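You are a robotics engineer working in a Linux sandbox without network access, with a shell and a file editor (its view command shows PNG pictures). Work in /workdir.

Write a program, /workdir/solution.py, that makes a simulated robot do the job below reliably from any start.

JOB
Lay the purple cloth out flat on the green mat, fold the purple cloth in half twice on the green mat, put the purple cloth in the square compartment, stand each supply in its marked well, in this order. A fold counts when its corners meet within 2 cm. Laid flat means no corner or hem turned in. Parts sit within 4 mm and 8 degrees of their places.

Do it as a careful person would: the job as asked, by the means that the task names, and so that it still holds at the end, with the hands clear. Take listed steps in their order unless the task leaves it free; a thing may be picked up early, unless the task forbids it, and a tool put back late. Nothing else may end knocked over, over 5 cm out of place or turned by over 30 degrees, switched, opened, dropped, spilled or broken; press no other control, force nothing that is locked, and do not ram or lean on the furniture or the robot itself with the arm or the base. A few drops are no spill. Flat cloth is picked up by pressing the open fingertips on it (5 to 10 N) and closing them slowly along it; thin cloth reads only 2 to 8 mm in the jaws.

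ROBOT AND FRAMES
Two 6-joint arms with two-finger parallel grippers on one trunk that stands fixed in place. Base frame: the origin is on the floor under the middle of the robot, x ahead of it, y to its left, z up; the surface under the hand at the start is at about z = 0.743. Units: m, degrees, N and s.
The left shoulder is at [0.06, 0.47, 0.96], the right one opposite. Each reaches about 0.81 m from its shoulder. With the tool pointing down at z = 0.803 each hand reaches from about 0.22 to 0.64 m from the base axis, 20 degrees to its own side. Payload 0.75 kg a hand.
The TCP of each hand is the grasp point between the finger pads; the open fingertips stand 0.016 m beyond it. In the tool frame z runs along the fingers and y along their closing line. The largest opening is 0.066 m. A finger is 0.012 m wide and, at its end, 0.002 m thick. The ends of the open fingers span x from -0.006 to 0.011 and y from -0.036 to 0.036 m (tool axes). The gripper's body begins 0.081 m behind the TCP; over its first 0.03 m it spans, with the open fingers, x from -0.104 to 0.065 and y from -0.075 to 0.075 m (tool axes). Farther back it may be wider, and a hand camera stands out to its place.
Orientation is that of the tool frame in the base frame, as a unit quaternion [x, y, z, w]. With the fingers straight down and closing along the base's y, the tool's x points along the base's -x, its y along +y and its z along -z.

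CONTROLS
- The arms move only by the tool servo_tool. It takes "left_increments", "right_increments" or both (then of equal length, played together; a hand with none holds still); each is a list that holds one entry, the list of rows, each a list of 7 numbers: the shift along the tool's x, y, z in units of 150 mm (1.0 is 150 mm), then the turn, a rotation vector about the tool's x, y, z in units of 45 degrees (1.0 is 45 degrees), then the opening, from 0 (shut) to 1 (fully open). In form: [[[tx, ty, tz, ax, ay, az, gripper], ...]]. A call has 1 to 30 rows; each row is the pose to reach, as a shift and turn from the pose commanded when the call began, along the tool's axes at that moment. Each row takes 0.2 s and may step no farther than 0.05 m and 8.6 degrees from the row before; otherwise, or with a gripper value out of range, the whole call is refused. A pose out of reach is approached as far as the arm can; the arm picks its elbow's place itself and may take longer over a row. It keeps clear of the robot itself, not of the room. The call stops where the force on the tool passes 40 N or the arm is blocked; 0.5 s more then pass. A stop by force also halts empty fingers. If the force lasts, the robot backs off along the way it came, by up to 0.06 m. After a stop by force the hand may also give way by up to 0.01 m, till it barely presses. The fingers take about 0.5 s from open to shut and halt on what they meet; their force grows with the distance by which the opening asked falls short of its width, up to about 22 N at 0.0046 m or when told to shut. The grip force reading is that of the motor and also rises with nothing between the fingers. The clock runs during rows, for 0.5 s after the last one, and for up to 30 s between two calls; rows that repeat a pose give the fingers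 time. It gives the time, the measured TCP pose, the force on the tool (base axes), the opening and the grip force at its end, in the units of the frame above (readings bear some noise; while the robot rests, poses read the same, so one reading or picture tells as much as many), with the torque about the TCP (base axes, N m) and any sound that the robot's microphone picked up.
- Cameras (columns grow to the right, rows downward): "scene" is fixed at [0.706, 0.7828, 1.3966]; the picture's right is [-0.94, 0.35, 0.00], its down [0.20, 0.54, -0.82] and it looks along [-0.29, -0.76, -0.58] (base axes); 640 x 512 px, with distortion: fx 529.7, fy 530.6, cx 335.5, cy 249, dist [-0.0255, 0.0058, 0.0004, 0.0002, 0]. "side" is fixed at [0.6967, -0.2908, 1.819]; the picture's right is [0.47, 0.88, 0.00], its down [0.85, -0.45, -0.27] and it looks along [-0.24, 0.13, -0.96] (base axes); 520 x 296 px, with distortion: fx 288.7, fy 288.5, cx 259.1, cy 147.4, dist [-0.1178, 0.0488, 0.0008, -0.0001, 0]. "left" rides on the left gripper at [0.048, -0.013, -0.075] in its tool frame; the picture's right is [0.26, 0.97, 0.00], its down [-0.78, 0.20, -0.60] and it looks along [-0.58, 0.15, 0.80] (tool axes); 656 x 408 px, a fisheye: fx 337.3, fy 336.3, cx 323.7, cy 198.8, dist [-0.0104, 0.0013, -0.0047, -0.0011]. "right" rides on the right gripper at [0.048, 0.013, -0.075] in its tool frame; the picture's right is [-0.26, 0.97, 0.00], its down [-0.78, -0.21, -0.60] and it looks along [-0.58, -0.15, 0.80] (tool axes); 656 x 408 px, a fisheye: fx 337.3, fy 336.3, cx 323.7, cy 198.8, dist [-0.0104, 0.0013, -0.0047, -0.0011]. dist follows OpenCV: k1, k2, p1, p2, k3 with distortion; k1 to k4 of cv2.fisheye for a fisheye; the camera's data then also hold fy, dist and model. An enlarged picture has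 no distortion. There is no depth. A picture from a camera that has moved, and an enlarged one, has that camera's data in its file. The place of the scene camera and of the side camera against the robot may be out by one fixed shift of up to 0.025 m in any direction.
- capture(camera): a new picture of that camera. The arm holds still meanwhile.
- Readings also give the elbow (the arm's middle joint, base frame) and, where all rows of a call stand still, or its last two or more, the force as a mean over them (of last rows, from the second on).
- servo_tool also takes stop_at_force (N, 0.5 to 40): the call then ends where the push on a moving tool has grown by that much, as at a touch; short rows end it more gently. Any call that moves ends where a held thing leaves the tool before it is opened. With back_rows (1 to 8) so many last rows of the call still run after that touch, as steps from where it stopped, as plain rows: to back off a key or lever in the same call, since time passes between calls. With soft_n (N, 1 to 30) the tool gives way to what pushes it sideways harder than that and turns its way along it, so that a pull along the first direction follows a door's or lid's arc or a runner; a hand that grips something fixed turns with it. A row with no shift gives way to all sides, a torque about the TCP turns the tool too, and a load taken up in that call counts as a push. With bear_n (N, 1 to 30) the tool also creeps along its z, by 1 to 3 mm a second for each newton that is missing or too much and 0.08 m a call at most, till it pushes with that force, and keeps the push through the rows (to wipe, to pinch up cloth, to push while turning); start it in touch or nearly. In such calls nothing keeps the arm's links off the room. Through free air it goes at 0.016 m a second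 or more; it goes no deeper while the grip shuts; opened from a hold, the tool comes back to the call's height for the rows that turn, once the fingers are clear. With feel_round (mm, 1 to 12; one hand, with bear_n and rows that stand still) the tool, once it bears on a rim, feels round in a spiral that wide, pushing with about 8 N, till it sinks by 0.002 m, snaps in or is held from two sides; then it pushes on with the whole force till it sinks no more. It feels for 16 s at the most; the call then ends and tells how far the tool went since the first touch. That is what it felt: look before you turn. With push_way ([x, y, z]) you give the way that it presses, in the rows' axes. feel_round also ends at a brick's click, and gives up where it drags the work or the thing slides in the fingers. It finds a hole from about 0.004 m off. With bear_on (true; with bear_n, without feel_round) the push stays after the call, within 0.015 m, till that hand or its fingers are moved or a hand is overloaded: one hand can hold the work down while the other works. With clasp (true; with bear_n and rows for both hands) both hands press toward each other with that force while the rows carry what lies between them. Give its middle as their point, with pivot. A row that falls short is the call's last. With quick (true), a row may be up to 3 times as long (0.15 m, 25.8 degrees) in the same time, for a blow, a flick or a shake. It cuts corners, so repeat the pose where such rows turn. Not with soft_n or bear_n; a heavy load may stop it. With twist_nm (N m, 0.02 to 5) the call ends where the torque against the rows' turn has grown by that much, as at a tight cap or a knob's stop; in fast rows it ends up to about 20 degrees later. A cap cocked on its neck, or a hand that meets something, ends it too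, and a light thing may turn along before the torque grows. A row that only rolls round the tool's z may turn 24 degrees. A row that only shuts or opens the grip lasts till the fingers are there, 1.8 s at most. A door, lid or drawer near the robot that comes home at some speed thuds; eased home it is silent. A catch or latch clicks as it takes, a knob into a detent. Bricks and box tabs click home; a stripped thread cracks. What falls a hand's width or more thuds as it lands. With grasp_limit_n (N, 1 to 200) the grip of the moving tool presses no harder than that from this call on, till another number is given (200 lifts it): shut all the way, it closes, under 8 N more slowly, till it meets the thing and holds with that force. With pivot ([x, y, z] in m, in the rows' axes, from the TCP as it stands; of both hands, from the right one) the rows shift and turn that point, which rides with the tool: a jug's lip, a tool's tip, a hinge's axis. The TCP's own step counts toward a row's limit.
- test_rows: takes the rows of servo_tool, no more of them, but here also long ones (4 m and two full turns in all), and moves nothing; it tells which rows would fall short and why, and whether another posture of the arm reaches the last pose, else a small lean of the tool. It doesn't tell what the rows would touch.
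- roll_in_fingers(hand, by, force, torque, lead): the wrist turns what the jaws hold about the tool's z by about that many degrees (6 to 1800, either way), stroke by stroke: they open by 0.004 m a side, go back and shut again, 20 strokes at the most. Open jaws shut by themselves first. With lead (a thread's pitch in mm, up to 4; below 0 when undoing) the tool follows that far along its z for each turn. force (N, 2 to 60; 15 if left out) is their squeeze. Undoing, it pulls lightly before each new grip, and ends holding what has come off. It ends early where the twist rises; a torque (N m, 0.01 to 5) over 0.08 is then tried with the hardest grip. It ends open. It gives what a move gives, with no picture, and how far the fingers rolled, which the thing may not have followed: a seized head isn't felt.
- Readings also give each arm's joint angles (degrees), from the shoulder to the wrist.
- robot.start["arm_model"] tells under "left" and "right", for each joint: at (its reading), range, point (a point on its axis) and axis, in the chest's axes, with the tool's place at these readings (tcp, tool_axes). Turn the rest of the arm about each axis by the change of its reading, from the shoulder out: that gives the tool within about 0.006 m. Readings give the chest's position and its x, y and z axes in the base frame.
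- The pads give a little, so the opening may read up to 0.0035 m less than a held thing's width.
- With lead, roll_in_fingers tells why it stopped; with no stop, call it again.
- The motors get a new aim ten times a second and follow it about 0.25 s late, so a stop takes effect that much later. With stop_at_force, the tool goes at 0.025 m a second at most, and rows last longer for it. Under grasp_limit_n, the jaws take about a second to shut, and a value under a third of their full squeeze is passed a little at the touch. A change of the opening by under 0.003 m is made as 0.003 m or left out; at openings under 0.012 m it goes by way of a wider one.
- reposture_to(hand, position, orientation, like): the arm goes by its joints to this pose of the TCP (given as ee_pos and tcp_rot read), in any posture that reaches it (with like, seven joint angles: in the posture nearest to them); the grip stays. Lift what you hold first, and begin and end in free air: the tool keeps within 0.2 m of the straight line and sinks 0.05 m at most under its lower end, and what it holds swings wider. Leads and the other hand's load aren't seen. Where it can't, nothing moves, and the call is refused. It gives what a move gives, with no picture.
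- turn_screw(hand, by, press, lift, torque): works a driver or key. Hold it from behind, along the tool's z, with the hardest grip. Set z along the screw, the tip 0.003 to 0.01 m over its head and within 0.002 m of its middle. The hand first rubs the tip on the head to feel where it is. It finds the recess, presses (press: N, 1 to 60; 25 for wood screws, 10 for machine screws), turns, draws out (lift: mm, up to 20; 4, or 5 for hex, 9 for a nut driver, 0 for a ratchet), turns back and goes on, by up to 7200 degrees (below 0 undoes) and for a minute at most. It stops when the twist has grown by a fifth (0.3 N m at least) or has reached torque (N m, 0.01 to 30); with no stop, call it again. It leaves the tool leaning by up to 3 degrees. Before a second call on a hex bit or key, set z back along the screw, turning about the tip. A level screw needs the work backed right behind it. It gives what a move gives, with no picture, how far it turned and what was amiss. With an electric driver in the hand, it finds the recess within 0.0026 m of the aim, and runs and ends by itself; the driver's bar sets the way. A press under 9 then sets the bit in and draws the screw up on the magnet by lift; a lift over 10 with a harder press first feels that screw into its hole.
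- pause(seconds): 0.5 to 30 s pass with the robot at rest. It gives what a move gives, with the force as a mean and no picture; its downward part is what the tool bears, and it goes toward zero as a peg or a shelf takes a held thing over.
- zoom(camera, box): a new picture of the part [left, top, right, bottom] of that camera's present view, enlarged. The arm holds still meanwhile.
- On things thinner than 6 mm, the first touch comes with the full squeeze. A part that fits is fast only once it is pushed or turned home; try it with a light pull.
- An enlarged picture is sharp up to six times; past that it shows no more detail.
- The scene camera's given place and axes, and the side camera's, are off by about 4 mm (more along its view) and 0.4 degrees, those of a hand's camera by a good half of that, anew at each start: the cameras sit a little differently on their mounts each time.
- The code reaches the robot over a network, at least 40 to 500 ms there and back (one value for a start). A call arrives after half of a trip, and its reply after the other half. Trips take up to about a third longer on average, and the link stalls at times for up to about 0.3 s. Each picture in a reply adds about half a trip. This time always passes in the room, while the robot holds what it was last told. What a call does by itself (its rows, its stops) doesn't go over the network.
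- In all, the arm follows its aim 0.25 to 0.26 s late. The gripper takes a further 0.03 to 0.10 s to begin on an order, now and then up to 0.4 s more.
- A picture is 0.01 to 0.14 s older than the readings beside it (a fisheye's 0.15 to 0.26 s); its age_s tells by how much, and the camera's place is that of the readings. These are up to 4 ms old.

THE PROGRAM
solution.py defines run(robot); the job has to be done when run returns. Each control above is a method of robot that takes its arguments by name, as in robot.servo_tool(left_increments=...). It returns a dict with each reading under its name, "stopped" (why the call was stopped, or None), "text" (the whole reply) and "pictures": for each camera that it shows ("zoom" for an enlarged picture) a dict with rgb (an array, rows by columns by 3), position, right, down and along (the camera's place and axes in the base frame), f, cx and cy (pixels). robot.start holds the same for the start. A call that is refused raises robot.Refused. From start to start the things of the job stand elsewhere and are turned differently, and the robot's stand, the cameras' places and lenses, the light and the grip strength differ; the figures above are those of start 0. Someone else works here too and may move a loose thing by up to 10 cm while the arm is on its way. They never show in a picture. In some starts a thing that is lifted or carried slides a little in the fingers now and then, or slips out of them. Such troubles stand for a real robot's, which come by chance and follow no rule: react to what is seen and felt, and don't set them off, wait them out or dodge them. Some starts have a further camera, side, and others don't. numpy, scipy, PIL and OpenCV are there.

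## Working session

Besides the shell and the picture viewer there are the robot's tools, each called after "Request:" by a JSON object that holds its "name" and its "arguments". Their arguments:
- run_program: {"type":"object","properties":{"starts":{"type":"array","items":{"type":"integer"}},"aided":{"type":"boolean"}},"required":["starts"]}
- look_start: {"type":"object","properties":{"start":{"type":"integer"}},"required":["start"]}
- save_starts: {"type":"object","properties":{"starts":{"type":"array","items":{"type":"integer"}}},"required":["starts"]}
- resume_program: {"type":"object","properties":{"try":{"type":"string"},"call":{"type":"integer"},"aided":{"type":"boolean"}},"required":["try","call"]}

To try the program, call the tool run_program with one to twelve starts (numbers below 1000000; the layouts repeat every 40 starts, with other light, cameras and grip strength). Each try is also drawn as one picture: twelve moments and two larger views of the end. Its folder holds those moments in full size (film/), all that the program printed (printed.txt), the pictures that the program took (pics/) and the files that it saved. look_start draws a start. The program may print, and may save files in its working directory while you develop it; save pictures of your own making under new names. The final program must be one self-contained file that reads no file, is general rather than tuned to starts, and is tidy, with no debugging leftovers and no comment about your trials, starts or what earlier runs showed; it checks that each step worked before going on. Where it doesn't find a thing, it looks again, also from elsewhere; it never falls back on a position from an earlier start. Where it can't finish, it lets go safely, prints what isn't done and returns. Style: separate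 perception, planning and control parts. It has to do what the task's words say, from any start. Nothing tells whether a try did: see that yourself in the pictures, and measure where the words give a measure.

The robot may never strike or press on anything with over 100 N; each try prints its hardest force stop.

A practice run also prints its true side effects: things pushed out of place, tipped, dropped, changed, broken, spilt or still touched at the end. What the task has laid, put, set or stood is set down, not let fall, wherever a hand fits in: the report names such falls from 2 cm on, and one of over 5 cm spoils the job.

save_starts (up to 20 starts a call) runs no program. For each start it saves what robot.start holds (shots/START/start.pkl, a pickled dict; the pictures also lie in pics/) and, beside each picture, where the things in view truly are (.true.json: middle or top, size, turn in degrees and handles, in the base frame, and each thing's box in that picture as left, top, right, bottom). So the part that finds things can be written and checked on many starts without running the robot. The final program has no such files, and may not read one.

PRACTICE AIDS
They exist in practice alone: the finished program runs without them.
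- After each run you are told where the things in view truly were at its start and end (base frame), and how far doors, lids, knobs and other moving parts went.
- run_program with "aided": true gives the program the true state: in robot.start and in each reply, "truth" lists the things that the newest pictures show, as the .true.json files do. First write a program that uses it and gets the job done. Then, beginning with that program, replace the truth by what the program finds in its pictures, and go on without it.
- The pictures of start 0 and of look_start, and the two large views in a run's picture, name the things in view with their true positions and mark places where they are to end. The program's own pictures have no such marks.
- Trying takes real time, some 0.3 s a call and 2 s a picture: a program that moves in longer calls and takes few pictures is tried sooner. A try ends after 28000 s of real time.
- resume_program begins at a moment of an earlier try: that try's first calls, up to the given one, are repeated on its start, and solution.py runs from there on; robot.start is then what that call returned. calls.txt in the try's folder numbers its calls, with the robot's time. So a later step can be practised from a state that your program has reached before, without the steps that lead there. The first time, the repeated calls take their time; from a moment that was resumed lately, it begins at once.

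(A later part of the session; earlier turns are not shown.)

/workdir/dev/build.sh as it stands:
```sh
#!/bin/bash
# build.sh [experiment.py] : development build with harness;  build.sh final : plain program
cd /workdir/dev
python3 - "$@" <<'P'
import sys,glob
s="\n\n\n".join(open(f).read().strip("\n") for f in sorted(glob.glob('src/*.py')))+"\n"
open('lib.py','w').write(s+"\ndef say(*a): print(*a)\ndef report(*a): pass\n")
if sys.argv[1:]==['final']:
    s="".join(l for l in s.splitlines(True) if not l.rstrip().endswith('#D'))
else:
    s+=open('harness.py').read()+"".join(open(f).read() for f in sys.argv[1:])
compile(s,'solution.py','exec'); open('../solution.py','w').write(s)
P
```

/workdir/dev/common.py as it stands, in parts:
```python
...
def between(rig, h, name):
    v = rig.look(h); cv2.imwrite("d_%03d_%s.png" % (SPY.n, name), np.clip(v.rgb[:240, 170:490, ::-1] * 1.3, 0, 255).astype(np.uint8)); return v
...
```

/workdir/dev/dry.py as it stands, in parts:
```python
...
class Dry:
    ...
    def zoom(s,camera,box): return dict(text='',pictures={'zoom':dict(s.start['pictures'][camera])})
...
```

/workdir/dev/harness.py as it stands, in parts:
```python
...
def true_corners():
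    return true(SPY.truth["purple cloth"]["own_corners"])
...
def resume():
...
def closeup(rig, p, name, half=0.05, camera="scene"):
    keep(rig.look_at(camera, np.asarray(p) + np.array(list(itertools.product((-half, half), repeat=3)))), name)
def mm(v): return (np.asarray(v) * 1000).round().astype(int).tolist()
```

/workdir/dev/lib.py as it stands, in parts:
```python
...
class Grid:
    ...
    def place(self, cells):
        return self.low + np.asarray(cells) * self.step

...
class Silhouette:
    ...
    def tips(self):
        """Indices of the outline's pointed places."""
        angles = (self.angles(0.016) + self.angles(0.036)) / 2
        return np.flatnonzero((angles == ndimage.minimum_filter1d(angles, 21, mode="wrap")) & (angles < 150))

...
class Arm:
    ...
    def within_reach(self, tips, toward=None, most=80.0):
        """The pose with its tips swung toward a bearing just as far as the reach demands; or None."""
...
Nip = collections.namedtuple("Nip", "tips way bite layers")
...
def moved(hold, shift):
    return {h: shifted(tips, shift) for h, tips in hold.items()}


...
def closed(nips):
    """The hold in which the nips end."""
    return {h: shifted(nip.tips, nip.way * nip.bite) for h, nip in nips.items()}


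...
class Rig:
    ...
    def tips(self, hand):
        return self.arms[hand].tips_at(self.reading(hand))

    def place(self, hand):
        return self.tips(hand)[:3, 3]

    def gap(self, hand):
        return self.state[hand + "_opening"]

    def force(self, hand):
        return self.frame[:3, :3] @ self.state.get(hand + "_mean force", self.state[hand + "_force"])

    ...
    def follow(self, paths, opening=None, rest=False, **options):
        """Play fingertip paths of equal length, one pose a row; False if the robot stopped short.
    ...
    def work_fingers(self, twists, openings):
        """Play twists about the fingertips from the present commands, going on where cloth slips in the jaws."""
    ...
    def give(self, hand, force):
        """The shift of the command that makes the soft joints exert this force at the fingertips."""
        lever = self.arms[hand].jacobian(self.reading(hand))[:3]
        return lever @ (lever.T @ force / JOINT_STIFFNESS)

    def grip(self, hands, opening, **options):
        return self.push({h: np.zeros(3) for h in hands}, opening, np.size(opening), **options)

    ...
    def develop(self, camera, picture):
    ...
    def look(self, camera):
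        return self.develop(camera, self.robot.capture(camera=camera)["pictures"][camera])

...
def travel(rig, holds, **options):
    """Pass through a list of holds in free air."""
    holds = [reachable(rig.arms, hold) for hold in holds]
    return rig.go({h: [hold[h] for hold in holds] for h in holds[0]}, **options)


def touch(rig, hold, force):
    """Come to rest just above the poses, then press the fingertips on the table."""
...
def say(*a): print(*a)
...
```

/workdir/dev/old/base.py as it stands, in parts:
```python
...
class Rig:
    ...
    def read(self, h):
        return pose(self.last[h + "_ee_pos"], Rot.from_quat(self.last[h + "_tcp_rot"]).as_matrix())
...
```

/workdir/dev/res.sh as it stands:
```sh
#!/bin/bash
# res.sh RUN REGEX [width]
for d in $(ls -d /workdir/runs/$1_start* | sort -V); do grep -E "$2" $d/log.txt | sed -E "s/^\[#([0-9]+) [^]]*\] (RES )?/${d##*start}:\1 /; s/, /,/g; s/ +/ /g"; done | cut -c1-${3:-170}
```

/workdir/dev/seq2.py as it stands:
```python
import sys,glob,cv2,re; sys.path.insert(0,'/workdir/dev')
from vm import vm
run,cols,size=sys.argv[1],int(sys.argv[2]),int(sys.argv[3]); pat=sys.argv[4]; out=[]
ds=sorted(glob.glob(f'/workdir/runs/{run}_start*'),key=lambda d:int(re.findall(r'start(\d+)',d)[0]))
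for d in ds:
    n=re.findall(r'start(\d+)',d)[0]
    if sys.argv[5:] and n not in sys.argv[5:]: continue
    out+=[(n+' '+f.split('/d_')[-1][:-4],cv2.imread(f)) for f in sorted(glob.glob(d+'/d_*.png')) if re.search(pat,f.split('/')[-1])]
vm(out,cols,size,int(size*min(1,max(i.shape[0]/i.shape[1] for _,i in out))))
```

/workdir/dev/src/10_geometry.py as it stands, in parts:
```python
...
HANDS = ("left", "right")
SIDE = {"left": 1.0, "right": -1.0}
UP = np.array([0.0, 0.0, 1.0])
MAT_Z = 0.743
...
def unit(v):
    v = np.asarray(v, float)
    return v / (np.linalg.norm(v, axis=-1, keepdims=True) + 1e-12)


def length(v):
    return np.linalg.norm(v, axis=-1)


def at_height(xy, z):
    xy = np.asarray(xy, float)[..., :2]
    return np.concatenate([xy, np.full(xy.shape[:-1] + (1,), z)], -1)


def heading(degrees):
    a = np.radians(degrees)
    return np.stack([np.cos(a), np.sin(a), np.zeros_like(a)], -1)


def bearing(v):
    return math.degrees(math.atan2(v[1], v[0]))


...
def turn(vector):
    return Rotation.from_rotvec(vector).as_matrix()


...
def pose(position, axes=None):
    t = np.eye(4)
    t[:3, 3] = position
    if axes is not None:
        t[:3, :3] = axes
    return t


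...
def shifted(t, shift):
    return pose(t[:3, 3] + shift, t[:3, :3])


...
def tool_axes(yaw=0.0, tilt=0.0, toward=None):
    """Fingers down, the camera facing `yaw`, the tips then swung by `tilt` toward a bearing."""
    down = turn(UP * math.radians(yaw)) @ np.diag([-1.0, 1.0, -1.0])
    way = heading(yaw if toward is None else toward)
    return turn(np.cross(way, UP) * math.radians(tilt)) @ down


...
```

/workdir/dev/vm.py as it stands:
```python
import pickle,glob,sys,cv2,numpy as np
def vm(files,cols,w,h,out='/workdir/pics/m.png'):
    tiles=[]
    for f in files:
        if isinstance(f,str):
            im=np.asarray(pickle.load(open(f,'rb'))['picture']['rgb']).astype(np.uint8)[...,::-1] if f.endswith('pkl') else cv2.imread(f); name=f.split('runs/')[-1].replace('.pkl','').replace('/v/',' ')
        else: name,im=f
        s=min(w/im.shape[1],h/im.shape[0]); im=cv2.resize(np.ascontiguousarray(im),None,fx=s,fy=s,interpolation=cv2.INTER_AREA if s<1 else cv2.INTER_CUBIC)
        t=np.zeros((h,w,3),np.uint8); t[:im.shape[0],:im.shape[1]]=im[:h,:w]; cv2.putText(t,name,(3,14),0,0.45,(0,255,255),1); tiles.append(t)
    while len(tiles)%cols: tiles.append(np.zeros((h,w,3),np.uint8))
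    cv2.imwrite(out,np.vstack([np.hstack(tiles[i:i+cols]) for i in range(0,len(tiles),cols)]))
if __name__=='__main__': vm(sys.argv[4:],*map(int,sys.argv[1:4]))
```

```bash
cd /workdir/dev; cat > e16.py <<'E'
def roll_for(nip, w, r): return -np.cross(nip.way, UP) * r / max(w, 0.01)
def stand(nips, w, r, up=0.0): return {h: pose(n.tips[:3, 3] + n.way * (n.bite - w / 2) + UP * up, turn(roll_for(n, w, r)) @ n.tips[:3, :3]) for h, n in nips.items()}
def course(rig, nips, c):
    (w0, r0) = c[0]
    rig.work_fingers({h: [np.append(n.way * (w0 - w) / 2 + UP * (r - r0) / 2, roll_for(n, w, r) - roll_for(n, w0, r0)) for w, r in c[1:]] for h, n in nips.items()}, [w for w, r in c[1:]])
def state(rig, nips, tag):
    for h in nips: between(rig, h, tag + h[0])
    cs = true_corners()
    say("RES", tag, [(h[0], round(rig.gap(h) * 1000, 1), mm(rig.place(h)[2] - MAT_Z), round(rig.force(h)[2]), mm((cs[length(cs - rig.place(h)).argsort()[:2]] - at_height(rig.place(h), MAT_Z)) @ np.array([np.cross(n.way, UP), n.way, UP]).T)) for h, n in nips.items()])
def corner_nips(rig, bite, inset, skew=0):
    cs = true_corners(); cs = cs[(-cs[:, 1]).argsort()]; line = unit(at_height(cs[:2].mean(0) - cs[2:].mean(0), 0)); out = np.cross(line, UP); nips = {}
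    for h, c in zip(HANDS, (cs[:2], cs[2:])):
        way = -SIDE[h] * line; p = way * (c @ way).mean() + out * ((c @ out).min() - inset); way = heading(bearing(way) - SIDE[h] * skew)
        nips[h] = Nip(rig.arms[h].within_reach(pose(at_height(p, MAT_Z), tool_axes(bearing(way) + 90 * SIDE[h])), bearing(way) + 90 * SIDE[h]), way, bite, 2)
    return nips
def smooth(rig, tag):
    nips = corner_nips(rig, 0.045, 0.0, 45); hold = stand(nips, 0.003, 0)
    travel(rig, [moved({h: rig.tips(h) for h in hold}, UP * 0.025), moved(hold, UP * 0.035), moved(hold, UP * 0.012)], opening=0.003, rest=True); touch(rig, hold, 7.0)
    course(rig, nips, [(0.003, 0)] + [(w, min(w / 20, 0.001)) for w in np.linspace(0.013, 0.06, 7)])
    travel(rig, [moved(stand(nips, 0.06, 0), UP * 0.03)], pace=0.015); state(rig, nips, tag)
def trial(rig, kind):
    nips = corner_nips(rig, 0.021, 0.017); force = 26.0 if kind == "hard" else 9.0; w0, r0 = 0.031, -0.0014; hold = stand(nips, w0, r0)
    travel(rig, [moved(hold, UP * 0.03), moved(hold, UP * 0.012)], opening=w0, rest=True); touch(rig, hold, force)
    flat = lambda a, b, n: [(w, r0) for w in np.linspace(a, b, n)]
    if kind == "arc": course(rig, nips, flat(w0, 0.0185, 4) + [(0.0185, -0.0005), (0.015, 0.001), (0.015, 0.002), (0.0115, 0.003), (0.0115, 0.0035), (0.008, 0.0035)])
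    if kind == "hard": course(rig, nips, flat(w0, 0.008, 7))
    if kind == "fast": course(rig, nips, flat(w0, 0.008, 2))
    if kind == "rise":
        course(rig, nips, flat(w0, 0.016, 5)); now = {h: rig.tips(h) for h in nips}
        rig.follow({h: [shifted(now[h], UP * z + n.way * s) for z, s in ((0.0005, 0.0005), (0.002, 0.001), (0.004, 0.002), (0.006, 0.0035), (0.008, 0.0055), (0.01, 0.008))] for h, n in nips.items()})
        state(rig, nips, kind + "_up"); hold = stand(nips, w0, r0)
        travel(rig, [moved(hold, UP * 0.012)], opening=w0, rest=True); touch(rig, hold, force); course(rig, nips, flat(w0, 0.008, 7))
    state(rig, nips, kind + "_half")
    rig.work_fingers({h: [np.append(n.way * 0.003 + rig.give(h, UP * force * e), np.zeros(3)) for e in (0.3, 0.5, 0.7, 1.0)] for h, n in nips.items()}, [0.008, 0.0, 0.0, 0.0])
    hold = closed(nips); travel(rig, [moved(hold, UP * 0.03)], opening=0.0, pace=0.014); state(rig, nips, kind + "_lift")
    travel(rig, [{h: shifted(t, UP * 0.005 - nips[h].way * 0.008) for h, t in hold.items()}], pace=0.02); rig.grip(HANDS, [0.014] * 2)
def experiment(robot):
    rig, mat = resume(); rig.look("left"); rig.look("scene")
    for kind in ("arc", "rise", "hard", "fast", "arc", "rise"):
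        smooth(rig, "smooth"); trial(rig, kind)
    smooth(rig, "smooth")
E
./build.sh common.py e16.py
```

```text
(no output)
```

Request:
{"name": "resume_program", "arguments": {"try": "019_start9", "call": 114, "aided": true}}

```text
start 9: the program ran to its end; ended at 412 s after 180 calls; force stops 0; side effects: none; picture: runs/023_start9/film.png
truly, at the start (base frame, m): purple cloth middle [0.543, 0.315, 0.764], its own corners [[0.48, 0.409, 0.741], [0.48, 0.29, 0.741], [0.474, 0.235, 0.743], [0.617, 0.385, 0.747]], 20% lying open; green mat top [0.425, -0.04, 0.743], turned -90.0 degrees; square compartment top [0.452, -0.395, 0.745], turned -90.0 degrees; small foam ball middle [0.387, 0.381, 0.762], turned -85.0 degrees; small glue pot middle [0.262, 0.223, 0.761], turned 122.0 degrees; blue pin tube middle [0.279, 0.403, 0.764], turned -134.0 degrees; red ribbon roll middle [0.391, 0.236, 0.755], turned 4.0 degrees; gold thread bobbin middle [0.299, 0.287, 0.76], turned -27.0 degrees
truly, at the end (base frame, m): purple cloth middle [0.374, -0.015, 0.75], its own corners [[0.358, -0.198, 0.748], [0.33, -0.056, 0.778], [0.475, -0.003, 0.761], [0.512, 0.009, 0.744]], 43% lying open; green mat top [0.425, -0.04, 0.743], turned -90.0 degrees; square compartment top [0.452, -0.395, 0.745], turned -90.0 degrees; small foam ball middle [0.387, 0.381, 0.762], turned -85.0 degrees; small glue pot middle [0.262, 0.223, 0.761], turned 122.0 degrees; blue pin tube middle [0.279, 0.403, 0.764], turned -134.0 degrees; red ribbon roll middle [0.391, 0.236, 0.755], turned 4.0 degrees; gold thread bobbin middle [0.299, 0.287, 0.76], turned -27.0 degrees; wooden kit case middle [0.41, -0.395, 0.752], turned -90.0 degrees
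```

```bash
cd /workdir/dev; cut -c1-230 ../runs/023_start9*/log.txt | grep -v " force " ; python3 seq2.py 023 8 240 "smooth|half|lift|up"
```

```text
[#0 191s r1] RESUME /workdir/runs/021_start9/log.pkl
[#2 193s r2] CHECKPOINT resumed
[#14 206s r41] RES smooth [('l', 60.5, 23, -1, [[-2, -17, 6], [-1, -19, 1]]), ('r', 58.6, 28, -2, [[-3, -24, 4], [4, -31, 1]])]
[#21 217s r65] REPLY servo_tool ['left hand out of reach, approached as far as the arm can: row 7 (row 7: joint 2 at its end (1 is at the shoulder); short by 0.002 m and 4.0 degrees)', 'stopped in row 8 (right hand): the held thin
[#22 218s r69] REPLY servo_tool ['left hand out of reach, approached as far as the arm can: row 1 (row 1: joint 2 at its end (1 is at the shoulder); short by 0.005 m and 4.0 degrees)']
[#24 218s r73] RES arc_half [('l', 10.6, 9, 0, [[-15, -5, 14], [-16, 0, 18]]), ('r', 11.2, 10, 0, [[9, 0, 23], [24, -14, 1]])]
[#28 221s r89] RES arc_lift [('l', 2.6, 26, -2, [[-15, 0, 29], [-15, 1, 33]]), ('r', 1.6, 27, -2, [[9, 0, 38], [25, -18, 1]])]
[#40 238s r155] RES smooth [('l', 60.2, 21, -1, [[-1, 0, 22], [6, -13, 4]]), ('r', 59.8, 30, -3, [[2, -12, 31], [12, -38, 2]])]
[#50 250s r207] RES rise_up [('l', 15.4, 10, 0, [[-17, -7, 21], [-23, -23, 1]]), ('r', 15.0, 8, 0, [[20, 3, 38], [35, -20, 7]])]
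[#59 259s r246] RES rise_half [('l', 8.3, 1, 11, [[-15, -13, 1], [-19, -15, 10]]), ('r', 11.5, 1, 16, [[18, 4, 31], [38, -19, 10]])]
[#63 262s r268] RES rise_lift [('l', 2.9, 34, 0, [[-12, -13, 34], [-25, -3, 49]]), ('r', 10.2, 31, 0, [[21, 10, 60], [39, -15, 33]])]
[#66 267s r287] REPLY servo_tool ['stopped in row 5 (left hand): the held thing left the tool; the commanded pose is now the measured one']
[#67 270s r298] REPLY servo_tool ['stopped in row 5 (right hand): the held thing left the tool; the commanded pose is now the measured one']
[#75 280s r351] RES smooth [('l', 59.8, 21, -3, [[-5, -28, 26], [-15, -39, 1]]), ('r', 60.5, 29, -2, [[14, 6, 34], [21, -7, 27]])]
[#82 292s r385] REPLY servo_tool ['stopped in row 6 (left hand): the held thing left the tool; the commanded pose is now the measured one']
[#85 293s r392] RES hard_half [('l', 9.3, 1, 12, [[-11, -6, 12], [-24, -15, 1]]), ('r', 9.0, 1, 18, [[-14, 2, 17], [23, -1, 29]])]
[#89 296s r410] RES hard_lift [('l', 6.4, 26, 1, [[-11, -3, 38], [-21, -13, 20]]), ('r', 3.5, 29, 1, [[-13, 2, 45], [21, 3, 61]])]
[#101 316s r479] RES smooth [('l', 60.5, 18, -2, [[-2, -1, 22], [-8, -19, 1]]), ('r', 59.8, 20, -4, [[-8, 27, 38], [44, -3, 44]])]
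[#110 326s r511] RES fast_half [('l', 9.9, 2, 2, [[-23, -12, 1], [-16, -2, 27]]), ('r', 8.3, 3, 13, [[-1, 2, 6], [51, 11, 37]])]
[#114 330s r526] RES fast_lift [('l', 3.5, 30, 0, [[-25, -4, 32], [-18, 4, 60]]), ('r', 2.9, 35, 1, [[-1, 0, 37], [51, 6, 38]])]
[#120 344s r569] REPLY servo_tool ['left hand out of reach, approached as far as the arm can: row 1 (row 1: the arm would meet the other arm; short by 0.007 m and 1.0 degrees)']
[#121 345s r573] REPLY servo_tool ['right hand out of reach, approached as far as the arm can: row 1 (row 1: the arm would meet the other arm; short by 0.004 m and 3.0 degrees)']
[#122 346s r579] REPLY servo_tool ['left hand out of reach, approached as far as the arm can: row 1 (row 1: the arm would meet the other arm; short by 0.044 m and 8.0 degrees)']
[#124 346s r583] RES smooth [('l', 59.8, 4, -2, [[-33, -1, 6], [-28, 24, 24]]), ('r', 60.2, 3, 19, [[10, 0, 20], [50, -103, 38]])]
[#125 348s r594] REPLY servo_tool ['left hand out of reach, approached as far as the arm can: row 1 (row 1: the arm would meet the other arm; short by 0.019 m and 1.0 degrees)']
[#126 349s r599] REPLY servo_tool ['left hand out of reach, approached as far as the arm can: row 1 (row 1: the arm would meet the other arm; short by 0.022 m and 1.0 degrees)']
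[#127 350s r603] REPLY servo_tool ['left hand out of reach, approached as far as the arm can: row 1 (row 1: the arm would meet the other arm; short by 0.021 m and 1.0 degrees)']
[#128 351s r608] REPLY servo_tool ['left hand out of reach, approached as far as the arm can: row 1 (row 1: the arm would meet the other arm; short by 0.006 m and 3.0 degrees)', 'right hand out of reach, approached as far as the a
[#129 352s r616] REPLY servo_tool ['stopped in row 4 (left hand): the arm was blocked (hand on the other arm); the commanded pose is now the measured one']
[#131 352s r621] RES arc_half [('l', 16.6, 4, 0, [[-31, -6, 1], [-25, 17, 24]]), ('r', 17.9, 3, 5, [[-1, 11, 16], [85, -28, 37]])]
[#135 356s r642] RES arc_lift [('l', 3.2, 36, -6, [[-25, -10, 34], [-27, 11, 60]]), ('r', 3.8, 23, 7, [[9, 2, 35], [84, -51, 36]])]
[#138 366s r689] REPLY servo_tool ['left hand out of reach, approached as far as the arm can: row 3 (row 3: the arm would meet the other arm; short by 0.006 m and 5.0 degrees)']
[#139 367s r694] REPLY servo_tool ['left hand out of reach, approached as far as the arm can: row 1 (row 1: the arm would meet the other arm; short by 0.024 m and 7.0 degrees)', 'stopped in row 2 (right hand): the arm was blocked 
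[#140 368s r699] REPLY servo_tool ['left hand out of reach, approached as far as the arm can: row 2 (row 2: the arm would meet the other arm; short by 0.004 m and 1.0 degrees)']
[#141 370s r706] REPLY servo_tool ['left hand out of reach, approached as far as the arm can: row 1 (row 1: the arm would meet the other arm; short by 0.01 m and 7.0 degrees)', 'stopped in row 2 (right hand): the arm was blocked (
[#143 373s r718] REPLY servo_tool ['left hand out of reach, approached as far as the arm can: row 3 (row 3: the arm would meet the other arm; short by 0.011 m and 6.0 degrees)']
[#145 373s r722] RES smooth [('l', 59.8, 19, -4, [[-26, -12, 19], [-8, -30, 1]]), ('r', 59.5, 7, 2, [[13, -2, 29], [31, -150, 7]])]
[#146 375s r728] REPLY servo_tool ['left hand out of reach, approached as far as the arm can: row 1 (row 1: the arm would meet the other arm; short by 0.042 m and 5.0 degrees)']
[#155 385s r777] RES rise_up [('l', 15.0, 21, -1, [[-22, -32, 16], [-30, -55, 1]]), ('r', 14.1, 7, 0, [[33, 5, 30], [134, -85, 4]])]
[#164 394s r815] RES rise_half [('l', 7.0, 5, 3, [[-17, -11, 10], [-36, -5, 1]]), ('r', 8.6, 2, 13, [[23, -9, 34], [111, -92, 3]])]
[#168 397s r834] RES rise_lift [('l', 2.9, 26, -3, [[-24, -4, 34], [-37, -2, 1]]), ('r', 3.8, 37, 0, [[24, -6, 71], [116, -97, 3]])]
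[#180 412s r888] RES smooth [('l', 60.5, 19, -4, [[-26, 9, 18], [-9, -26, 1]]), ('r', 59.5, 24, -3, [[18, 9, 35], [63, -129, 5]])]
[#180 412s r888] END
```

```bash
cd /workdir/dev; python3 vm.py 6 320 240 $(ls ../runs/023_start9/d_0[0-6]*.png)
```

```text
(no output)
```

View /workdir/pics/m.png

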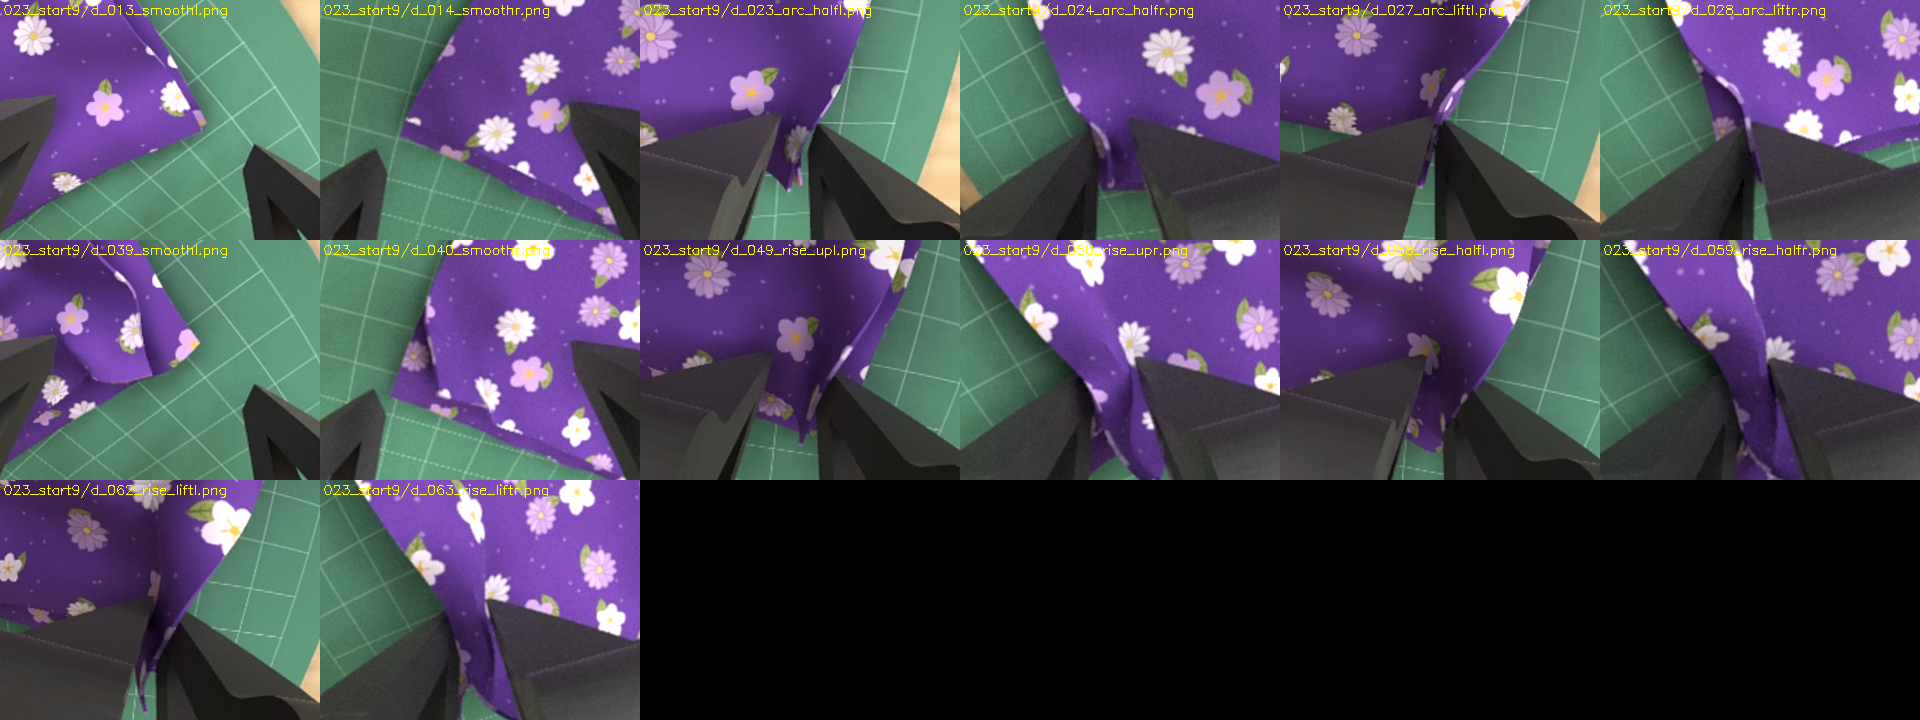

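```bash
cd /workdir/dev; python3 - <<'E'
s=open('e16.py').read()
s=s.replace("travel(rig, [moved({h: rig.tips(h) for h in hold}, UP * 0.025), moved(hold, UP * 0.035),","travel(rig, [moved({h: rig.tips(h) for h in hold}, UP * 0.035)]); travel(rig, [moved(hold, UP * 0.04),")
s=s.replace('("arc", "rise", "hard", "fast", "arc", "rise")','("rise", "hard", "fast", "rise", "hard", "fast")')
open('e16.py','w').write(s)
E
./build.sh common.py e16.py
```

```text
(no output)
```

Request:
{"name": "resume_program", "arguments": {"try": "019_start9", "call": 114, "aided": true}}

```text
start 9: the program ran to its end; ended at 418 s after 194 calls; force stops 0; side effects: none; picture: runs/024_start9/film.png
truly, at the start (base frame, m): purple cloth middle [0.543, 0.315, 0.764], its own corners [[0.48, 0.409, 0.741], [0.48, 0.29, 0.741], [0.474, 0.235, 0.743], [0.617, 0.385, 0.747]], 20% lying open; green mat top [0.425, -0.04, 0.743], turned -90.0 degrees; square compartment top [0.452, -0.395, 0.745], turned -90.0 degrees; small foam ball middle [0.387, 0.381, 0.762], turned -85.0 degrees; small glue pot middle [0.262, 0.223, 0.761], turned 122.0 degrees; blue pin tube middle [0.279, 0.403, 0.764], turned -134.0 degrees; red ribbon roll middle [0.391, 0.236, 0.755], turned 4.0 degrees; gold thread bobbin middle [0.299, 0.287, 0.76], turned -27.0 degrees
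truly, at the end (base frame, m): purple cloth middle [0.457, -0.065, 0.746], its own corners [[0.531, -0.238, 0.744], [0.533, -0.232, 0.751], [0.536, 0.096, 0.756], [0.551, 0.095, 0.744]], 51% lying open; green mat top [0.425, -0.04, 0.743], turned -90.0 degrees; square compartment top [0.452, -0.395, 0.745], turned -90.0 degrees; small foam ball middle [0.387, 0.381, 0.762], turned -85.0 degrees; small glue pot middle [0.262, 0.223, 0.761], turned 122.0 degrees; blue pin tube middle [0.279, 0.403, 0.764], turned -134.0 degrees; red ribbon roll middle [0.391, 0.236, 0.755], turned 4.0 degrees; gold thread bobbin middle [0.299, 0.287, 0.76], turned -27.0 degrees; wooden kit case middle [0.41, -0.395, 0.752], turned -90.0 degrees
```

```bash
cd /workdir/dev; cut -c1-150 ../runs/024_start9*/log.txt | grep -v " force " | sed 's/, /,/g' | cut -d' ' -f1,4- | head -50; python3 seq2.py 024 10 192 "smooth|half|lift|up"
```

```text
[#0 RESUME /workdir/runs/023_start9/log.pkl
[#2 CHECKPOINT resumed
[#15 RES smooth [('l',60.5,28,0,[[-3,-14,7],[-2,-16,1]]),('r',59.5,31,-3,[[-5,-26,5],[2,-32,1]])]
[#22 REPLY servo_tool ['stopped in row 4 (right hand): the held thing left the tool; the commanded pose is now the measured one']
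[#26 RES rise_up [('l',15.4,13,-2,[[-12,-7,18],[-11,-1,23]]),('r',16.0,10,-2,[[15,-6,14],[25,-16,1]])]
[#35 RES rise_half [('l',9.3,1,12,[[-11,-5,12],[-13,-3,15]]),('r',11.2,1,14,[[19,-8,7],[24,-11,1]])]
[#39 RES rise_lift [('l',2.6,30,0,[[-12,-1,42],[-14,1,44]]),('r',1.6,36,1,[[18,0,43],[25,-17,1]])]
[#52 RES smooth [('l',60.2,20,-3,[[2,-26,4],[0,-27,1]]),('r',59.5,24,-3,[[-2,-27,6],[7,-31,1]])]
[#61 RES hard_half [('l',9.0,1,14,[[-17,-8,1],[-14,-7,13]]),('r',11.5,1,30,[[3,-4,18],[20,-11,7]])]
[#65 RES hard_lift [('l',2.6,33,1,[[-17,-7,34],[-15,2,48]]),('r',1.9,27,0,[[10,0,43],[28,-17,2]])]
[#78 RES smooth [('l',59.5,16,-3,[[-4,-20,6],[0,-24,1]]),('r',60.5,28,-2,[[7,-43,10],[15,-47,3]])]
[#85 REPLY servo_tool ['stopped in row 1 (left hand): the held thing left the tool; the commanded pose is now the measured one']
[#87 RES fast_half [('l',7.4,2,5,[[-8,-3,11],[-13,2,15]]),('r',7.7,2,6,[[13,-7,17],[20,-11,6]])]
[#91 RES fast_lift [('l',2.6,34,0,[[-10,0,44],[-13,0,47]]),('r',1.9,30,1,[[11,-1,48],[21,-11,27]])]
[#104 RES smooth [('l',60.2,25,-1,[[1,-19,6],[2,-21,1]]),('r',59.5,22,-4,[[7,-32,10],[9,-34,2]])]
[#114 RES rise_up [('l',14.7,17,2,[[-11,-7,24],[-10,1,29]]),('r',16.3,9,-2,[[14,-9,22],[19,-18,2]])]
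[#121 REPLY servo_tool ['stopped in row 6 (right hand): the held thing left the tool; the commanded pose is now the measured one']
[#124 RES rise_half [('l',9.0,1,10,[[-13,-6,14],[-13,-3,15]]),('r',7.0,2,7,[[18,-8,1],[14,-5,17]])]
[#128 RES rise_lift [('l',2.6,14,-3,[[-12,-1,26],[-15,1,25]]),('r',1.9,33,-1,[[13,-1,50],[21,-16,1]])]
[#141 RES smooth [('l',59.8,24,-3,[[5,-24,7],[1,-25,2]]),('r',59.8,24,-3,[[2,-24,9],[3,-25,2]])]
[#148 REPLY servo_tool ['stopped in row 6 (right hand): the held thing left the tool; the commanded pose is now the measured one']
[#151 RES hard_half [('l',7.0,1,14,[[-15,-4,13],[-19,-5,1]]),('r',7.4,1,20,[[19,-5,1],[11,-3,18]])]
[#155 RES hard_lift [('l',1.9,17,-2,[[-17,0,28],[-6,-16,4]]),('r',2.6,24,-2,[[17,-10,20],[10,0,42]])]
[#168 RES smooth [('l',60.2,17,-1,[[-21,7,15],[-6,-25,1]]),('r',61.1,24,-3,[[6,-25,9],[0,-29,1]])]
[#177 RES fast_half [('l',7.7,2,12,[[-16,-2,15],[-26,-19,1]]),('r',8.6,1,14,[[14,0,11],[15,2,17]])]
[#181 RES fast_lift [('l',1.9,20,0,[[-17,0,32],[-37,-22,1]]),('r',2.2,31,0,[[14,-2,44],[13,1,50]])]
[#194 RES smooth [('l',59.8,22,-1,[[8,-24,13],[-3,-34,1]]),('r',60.2,24,-3,[[0,-31,8],[-5,-34,1]])]
[#194 END
```

```bash
cd /workdir/dev; ls ../runs | sed 's/_start.*//' | uniq -c | tr '\n' ' '; for r in 015; do ./res.sh $r "RES" 150 | grep -v -E "after|faults|taut" | head -70; done
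```

```text
      1 002       4 003       8 005       8 006       1 007      12 008      12 010       1 011       1 012      12 013      12 014      12 015       1 016       1 017       1 018       1 019       1 020       1 021      12 022       1 023       1 024 8:94 open 4
8:94 opened cf [3,8,5,2] ef [8,4,3,3] z [2,1,7,1] sides [332,327,332,329] true [323,332,325,332] 0.96 [-4,5]
8:102 iron-1 cf [2,4,6,2] ef [10,3,3,3] z [2,1,6,1] sides [334,329,331,334] true [329,333,324,334] 0.97 [-31,13]
8:111 iron+1 cf [2,2,5,1] ef [5,2,5,2] z [2,1,6,1] sides [336,333,332,330] true [334,335,326,336] 0.97 [-8,11]
8:125 fold1 10 [12,14,5] [-20,-12,6] z [1,6,10,4] sides [164,336,169,348] cf [18,4,1,12] off [-10,1]
8:125 hang P0_34 room 51 hem [11,23,1,21] [[-27,34],[-27,0]]
8:134 pinched [0.0021,0.0026]
8:136 hang [[-20,-7,15],[-1,-21,28],[-3,18,18],[24,10,7]] spread 47
8:138 laid [[-15,0,3],[4,-25,1],[-6,4,22],[17,20,5]] spread 47
8:139 free [[-15,3,3],[2,-24,1],[-6,5,20],[19,17,5]] spread 45
8:142 fold2 P0_34 2D 45 3D 45 [[2,-24,1],[-15,3,3],[19,17,5],[-6,5,20]] sides [174,169,185,187] top 27
8:239 open 5
8:239 opened cf [10,2,3,3] ef [3,2,2,3] z [13,1,2,12] sides [340,324,333,316] true [329,311,328,320] 0.94 [-28,-2]
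8:248 iron-1 cf [1,3,4,4] ef [6,2,3,2] z [4,-2,2,12] sides [338,312,334,328] true [334,309,327,334] 0.96 [-51,5]
8:257 iron+1 cf [0,0,2,2] ef [4,2,2,2] z [7,1,3,12] sides [338,330,335,333] true [334,331,331,334] 0.98 [-29,9]
8:270 fold1 2 [2,-1,0] [-29,13,4] z [-1,-1,1,5] sides [164,336,162,337] cf [13,2,1,3] off [-5,2]
8:270 hang S30_6 room 36 hem [5,4,34,5] [[-118,32],[63,32]]
8:279 pinched [0.0018,0.0026]
8:281 hang [[13,-27,4],[-24,-33,42],[55,33,40],[-44,27,67]] spread 103
8:283 laid [[10,-14,28],[-16,-48,21],[51,48,1],[-45,13,1]] spread 117
8:284 free [[10,-17,28],[-15,-54,14],[49,44,1],[-45,27,1]] spread 117
8:289 fold2 S30_6 2D 116 3D 117 [[-44,27,1],[50,43,1],[-15,-54,14],[9,-16,26]] sides [124,206,205,166] top 44
8:366 open 4
8:366 opened cf [5,4,9,17] ef [6,2,3,3] z [3,1,9,22] sides [339,321,329,327] true [333,299,307,303] 0.94 [-39,19]
8:375 iron+1 cf [5,6,5,15] ef [4,3,3,2] z [6,1,8,16] sides [339,327,333,330] true [336,317,309,308] 0.97 [-16,16]
8:384 iron-1 cf [4,2,6,15] ef [3,2,3,2] z [1,-2,8,16] sides [340,333,330,332] true [337,329,307,313] 0.98 [-41,6]
8:398 smooth cf [3,1,6,17] ef [3,2,2,2] z [4,1,8,16] sides [338,335,336,329] true [335,329,315,308] 0.98 [-25,19]
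8:430 open 2
8:430 opened cf [2,1,7,18] ef [4,2,5,2] z [6,1,10,18] sides [339,322,335,330] true [335,305,314,310] 0.97 [-29,5]
8:439 iron-1 cf [4,0,8,19] ef [8,2,5,2] z [-2,-2,10,18] sides [340,310,335,334] true [337,302,313,312] 0.96 [-54,2]
8:448 iron+1 cf [2,1,6,15] ef [1,2,3,2] z [5,1,10,17] sides [340,333,334,331] true [337,329,314,312] 0.98 [-25,10]
8:462 smooth cf [2,1,6,11] ef [2,2,2,3] z [5,1,10,17] sides [339,332,336,331] true [337,328,324,319] 0.98 [-20,14]
8:474 fold1 10 [3,4,1] [-29,18,2] z [-5,-4,1,3] sides [166,338,158,340] cf [15,2,1,3] off [-4,0]
8:474 hang P0_34 room 47 hem [6,8,34,5] [[-27,34],[-27,0]]
8:483 pinched [0.0023,0.0021]
8:485 hang [[-43,1,16],[-3,-25,1],[92,13,1],[-46,11,16]] spread 138
8:487 laid [[-46,-21,12],[-6,-4,1],[122,24,1],[-69,1,1]] spread 192
8:488 free [[-46,-20,11],[-6,-5,1],[122,23,1],[-70,2,1]] spread 193
8:491 fold2 P0_34 2D 193 3D 193 [[-70,2,1],[122,23,1],[-6,-5,1],[-46,-20,11]] sides [247,200,247,200] top 34
9:81 open 3
9:81 opened cf [1,5,1,5] ef [4,2,3,3] z [5,1,-1,-1] sides [331,325,339,327] true [328,331,329,323] 0.96 [78,19]
9:89 iron-1 cf [3,4,2,2] ef [2,2,3,3] z [2,1,2,1] sides [337,334,335,329] true [336,334,330,329] 0.99 [29,9]
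9:103 fold1 2 [-1,5,2] [-3,7,3] z [1,3,5,8] sides [167,337,166,342] cf [5,1,1,3] off [-5,2]
9:103 hang S24_6 room 46 hem [4,3,8,4] [[-119,32],[62,32]]
9:112 pinched [0.0026,0.0019]
9:114 hang [[32,-43,1],[-29,-26,45],[29,22,1],[-32,48,34]] spread 111
9:116 laid [[52,-4,1],[-27,-60,7],[12,41,4],[-37,24,1]] spread 108
9:117 free [[52,-9,1],[-36,-58,8],[16,39,4],[-33,29,1]] spread 110
9:120 fold2 S24_6 2D 110 3D 110 [[52,-10,1],[-32,29,1],[17,39,4],[-36,-58,8]] sides [164,186,202,200] top 36
9:164 open 2
9:164 opened cf [6,14,3,7] ef [4,2,4,2] z [2,1,1,-2] sides [333,325,330,338] true [310,319,329,326] 0.97 [35,12]
9:173 iron-1 cf [3,10,3,5] ef [2,2,3,2] z [1,1,1,1] sides [335,329,329,337] true [323,321,329,328] 0.98 [11,4]
9:182 iron+1 cf [3,11,2,2] ef [2,2,4,2] z [1,1,0,1] sides [335,328,332,334] true [320,322,329,330] 0.98 [30,7]
9:192 smooth cf [3,11,2,2] ef [2,2,4,2] z [1,1,0,1] sides [335,328,332,334] true [322,322,329,330] 0.98 [30,7]
9:209 open 1
9:209 opened cf [4,13,0,3] ef [2,2,7,2] z [2,1,-1,-2] sides [337,315,335,319] true [322,311,326,311] 0.94 [67,25]
9:218 iron-1 cf [4,12,7,7] ef [2,2,4,2] z [1,1,1,1] sides [337,333,335,334] true [323,318,330,324] 0.99 [28,11]
9:227 iron-1 cf [4,11,6,7] ef [3,2,3,2] z [1,1,1,1] sides [338,333,336,334] true [323,320,331,325] 0.98 [3,11]
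9:241 smooth cf [4,12,5,7] ef [2,2,3,2] z [1,1,1,1] sides [338,332,336,333] true [323,319,330,323] 1.0 [-1,6]
9:255 fold1 13 [-17,-11,7] [-5,-9,7] z [10,3,13,6] sides [166,336,163,345] cf [5,2,1,14] off [-7,0]
9:255 hang P1_34 room 48 hem [5,22,17,21] [[-27,34],[-27,0]]
9:264 pinched [0.0022,0.0026]
9:266 hang [[-25,-18,18],[13,-11,29],[4,15,21],[8,14,19]] spread 46
9:268 laid [[-23,-2,1],[14,-14,1],[7,-1,11],[3,17,11]] spread 39
9:269 free [[-25,2,1],[11,-12,2],[8,-4,11],[6,14,10]] spread 39
9:272 fold2 P1_34 2D 38 3D 38 [[-25,2,1],[10,-12,2],[6,14,10],[9,-4,12]] sides [167,161,186,176] top 35
9:362 open 5
9:362 opened cf [1,10,6,2] ef [4,2,3,3] z [1,1,1,1] sides [336,329,327,320] true [326,314,327,326] 0.95 [25,14]
9:371 iron-1 cf [2,2,6,5] ef [6,2,2,3] z [1,1,1,1] sides [337,334,330,327] true [332,332,329,330] 0.98 [0,8]
9:380 iron+1 cf [2,1,5,3] ef [4,2,2,2] z [1,1,1,1] sides [334,335,334,330] true [332,332,335,331] 0.99 [23,11]
```

```bash
cd /workdir/dev; python3 - <<'E'
s=open('e16.py').read()
s=s[:s.index("def trial")]+'''
def finish(rig, nips, force, kind):
    rig.work_fingers({h: [np.append(n.way * 0.003 + rig.give(h, UP * force * e), np.zeros(3)) for e in (0.3, 0.5, 0.7, 1.0)] for h, n in nips.items()}, [0.008, 0.0, 0.0, 0.0])
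    hold = closed(nips); travel(rig, [moved(hold, UP * 0.03)], opening=0.0, pace=0.014); state(rig, nips, kind + "_lift")
    travel(rig, [{h: shifted(t, UP * 0.005 - nips[h].way * 0.008) for h, t in hold.items()}], pace=0.02); rig.grip(list(nips), [0.014] * 2); travel(rig, [moved(hold, UP * 0.05)])
def along(nips, d): return {h: n._replace(tips=shifted(n.tips, -SIDE[h] * np.cross(n.way, UP) * -d)) for h, n in nips.items()}
def gather(rig, nips, force=8.0):
    w0, r0 = 0.036, -0.0014; hold = stand(nips, w0, r0); ins = lambda z: {h: shifted(t, UP * z + nips[h].way * 0.006) for h, t in hold.items()}
    travel(rig, [ins(0.03), ins(0.012), moved(hold, UP * 0.012)], opening=w0, rest=True); touch(rig, hold, force)
    course(rig, nips, [(w, r0) for w in np.linspace(w0, 0.008, 8)])
def walk(rig, h):
    base = {h: corner_nips(rig, 0.021, 0.02)[h]}; closeup(rig, base[h].tips[:3, 3] - [0.06, 0, 0], "before", 0.07)
    for d in (0.12, 0.08, 0.04, 0.0):
        nips = along(base, d); gather(rig, nips); state(rig, nips, "walk%d" % (d * 1000))
        if d: course(rig, nips, [(0.008, -0.0014), (0.02, -0.0014)]); travel(rig, [stand(nips, 0.02, 0, 0.03)])
    finish(rig, nips, 8.0, "walk")
def plough(rig, h):
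    base = {h: corner_nips(rig, 0.021, 0.02)[h]}; nips = along(base, 0.12); gather(rig, nips); state(rig, nips, "pl120")
    for ds in ((0.12, 0.11, 0.10, 0.09, 0.08), (0.07, 0.06, 0.05, 0.04), (0.03, 0.02, 0.01, 0.0)):
        rig.follow({h: [stand(along(base, d), 0.008, 0, 0.002)[h] for d in ds]}); state(rig, base, "pl%d" % (ds[-1] * 1000))
    finish(rig, base, 0.0, "plough")
def experiment(robot):
    rig, mat = resume(); rig.look("left"); rig.look("scene")
    walk(rig, HANDS[K]); plough(rig, HANDS[1 - K])
K = 1
'''
open('e17.py','w').write(s)
E
mv e16.py old/; ./build.sh common.py e17.py
```

```text
(no output)
```

Request:
{"name": "resume_program", "arguments": {"try": "019_start9", "call": 114, "aided": true}}

```text
start 9: the program ran to its end; ended at 269 s after 67 calls; force stops 0; side effects: none; picture: runs/025_start9/film.png
truly, at the start (base frame, m): purple cloth middle [0.543, 0.315, 0.764], its own corners [[0.48, 0.409, 0.741], [0.48, 0.29, 0.741], [0.474, 0.235, 0.743], [0.617, 0.385, 0.747]], 20% lying open; green mat top [0.425, -0.04, 0.743], turned -90.0 degrees; square compartment top [0.452, -0.395, 0.745], turned -90.0 degrees; small foam ball middle [0.387, 0.381, 0.762], turned -85.0 degrees; small glue pot middle [0.262, 0.223, 0.761], turned 122.0 degrees; blue pin tube middle [0.279, 0.403, 0.764], turned -134.0 degrees; red ribbon roll middle [0.391, 0.236, 0.755], turned 4.0 degrees; gold thread bobbin middle [0.299, 0.287, 0.76], turned -27.0 degrees
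truly, at the end (base frame, m): purple cloth middle [0.471, -0.041, 0.747], its own corners [[0.447, -0.219, 0.744], [0.433, -0.215, 0.748], [0.628, 0.05, 0.753], [0.629, 0.052, 0.744]], 48% lying open; green mat top [0.425, -0.04, 0.743], turned -90.0 degrees; square compartment top [0.452, -0.395, 0.745], turned -90.0 degrees; small foam ball middle [0.387, 0.381, 0.762], turned -85.0 degrees; small glue pot middle [0.262, 0.223, 0.761], turned 122.0 degrees; blue pin tube middle [0.279, 0.403, 0.764], turned -134.0 degrees; red ribbon roll middle [0.391, 0.236, 0.755], turned 4.0 degrees; gold thread bobbin middle [0.299, 0.287, 0.76], turned -27.0 degrees; wooden kit case middle [0.41, -0.395, 0.752], turned -90.0 degrees
```

```bash
cd /workdir/dev; cut -c1-150 ../runs/025_start9*/log.txt | grep -v " force " | sed 's/, /,/g' | cut -d' ' -f1,4- | head -50; python3 seq2.py 025 5 320 "walk|pl"
```

```text
[#0 RESUME /workdir/runs/024_start9/log.pkl
[#2 CHECKPOINT resumed
[#9 REPLY servo_tool ['stopped in row 7 (right hand): the held thing left the tool; the commanded pose is now the measured one']
[#10 REPLY servo_tool ['stopped in row 1 (right hand): the held thing left the tool; the commanded pose is now the measured one']
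[#11 RES walk120 [('r',8.0,2,2,[[128,-27,5],[138,-31,1]])]
[#21 RES walk80 [('r',8.3,1,15,[[81,-28,6],[87,-32,1]])]
[#31 RES walk40 [('r',7.4,1,10,[[39,-28,14],[44,-32,1]])]
[#41 RES walk0 [('r',6.4,3,7,[[13,-7,1],[19,-11,1]])]
[#44 RES walk_lift [('r',1.9,32,1,[[10,-15,31],[26,-23,1]])]
[#55 RES pl120 [('l',8.0,1,14,[[-135,-23,7],[-136,-25,1]])]
[#57 RES pl80 [('l',7.7,2,4,[[-130,-11,1],[-130,-9,10]])]
[#59 RES pl40 [('l',7.7,2,4,[[-130,7,1],[-131,10,11]])]
[#61 RES pl0 [('l',7.7,2,4,[[-129,26,1],[-129,28,10]])]
[#64 RES plough_lift [('l',2.9,15,-3,[[-131,28,8],[-132,27,1]])]
[#67 END
```

View /workdir/pics/m.png

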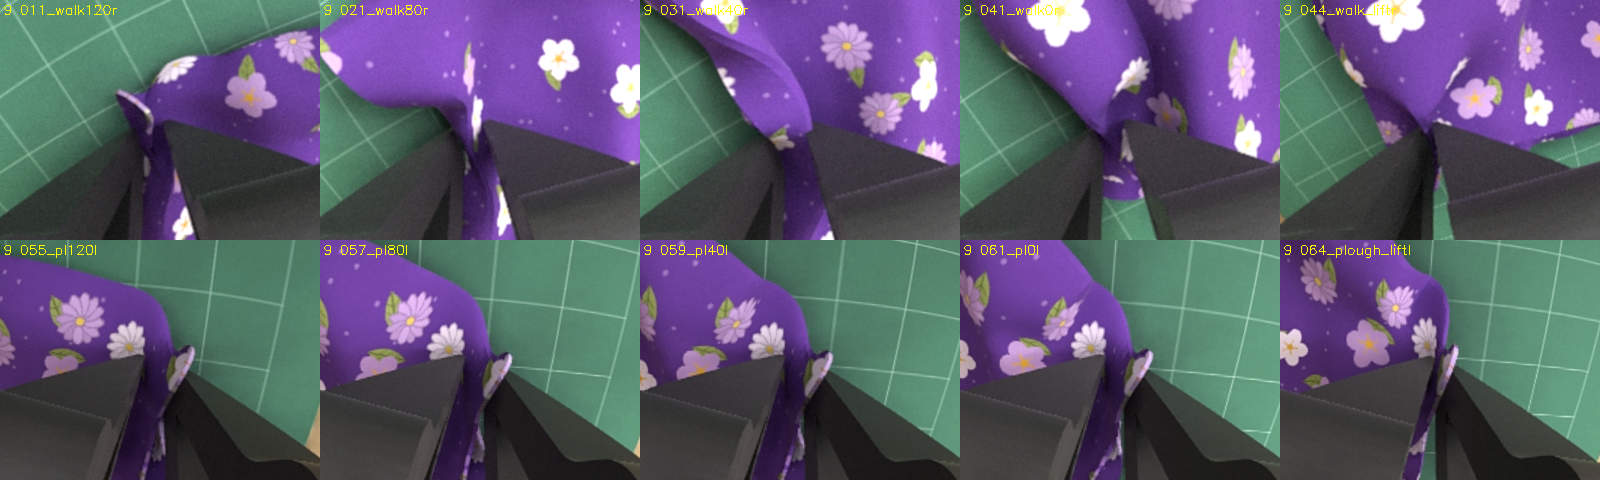

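```bash
cd /workdir/dev; python3 - <<'E'
s=open('e17.py').read()
s=s[:s.index("def gather")]+'''
def zoomed(rig, h, name):
    v = rig.develop(h, rig.robot.zoom(camera=h, box=[255, 80, 395, 185])["pictures"]["zoom"]); cv2.imwrite("d_%03d_%s.png" % (SPY.n, name + h[0]), (255 * (np.clip(v.rgb[..., ::-1] / 230, 0, 1)) ** 0.7).astype(np.uint8))
def filmed(rig, r0, force, tag):
    nips = corner_nips(rig, 0.020, 0.013); w0 = 0.031; hold = stand(nips, w0, r0)
    travel(rig, [moved(hold, UP * 0.03), moved(hold, UP * 0.012)], opening=w0, rest=True); touch(rig, hold, force); last = w0
    for w in (0.031, 0.0245, 0.021, 0.0175, 0.014, 0.0105, 0.007):
        if w < last: course(rig, nips, [(last, r0), (w, r0)]); last = w
        for h in nips: zoomed(rig, h, "z%s_%d" % (tag, w * 1000))
        cs = true_corners()
        say("RES", tag, [(h[0], round(rig.gap(h) * 1000, 1), "in", round(((rig.place(h) - n.tips[:3, 3]) @ n.way + rig.gap(h) / 2) * 1000, 1), "z", round((rig.place(h)[2] - MAT_Z) * 1000, 1), "F", round(rig.force(h)[2]), mm((cs[sorted(length(cs - rig.place(h)).argsort()[:2])] - n.tips[:3, 3]) @ np.array([np.cross(n.way, UP), n.way, UP]).T)) for h, n in nips.items()])
    finish(rig, nips, force, tag)
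def experiment(robot):
    rig, mat = resume(); rig.look("left"); rig.look("scene")
    filmed(rig, 0.0, 10.0, "A"); smooth(rig, "smooth"); filmed(rig, 0.0007, 10.0, "B")
'''
open('e18.py','w').write(s)
E
mv e17.py old/; ./build.sh common.py e18.py
```

```text
(no output)
```

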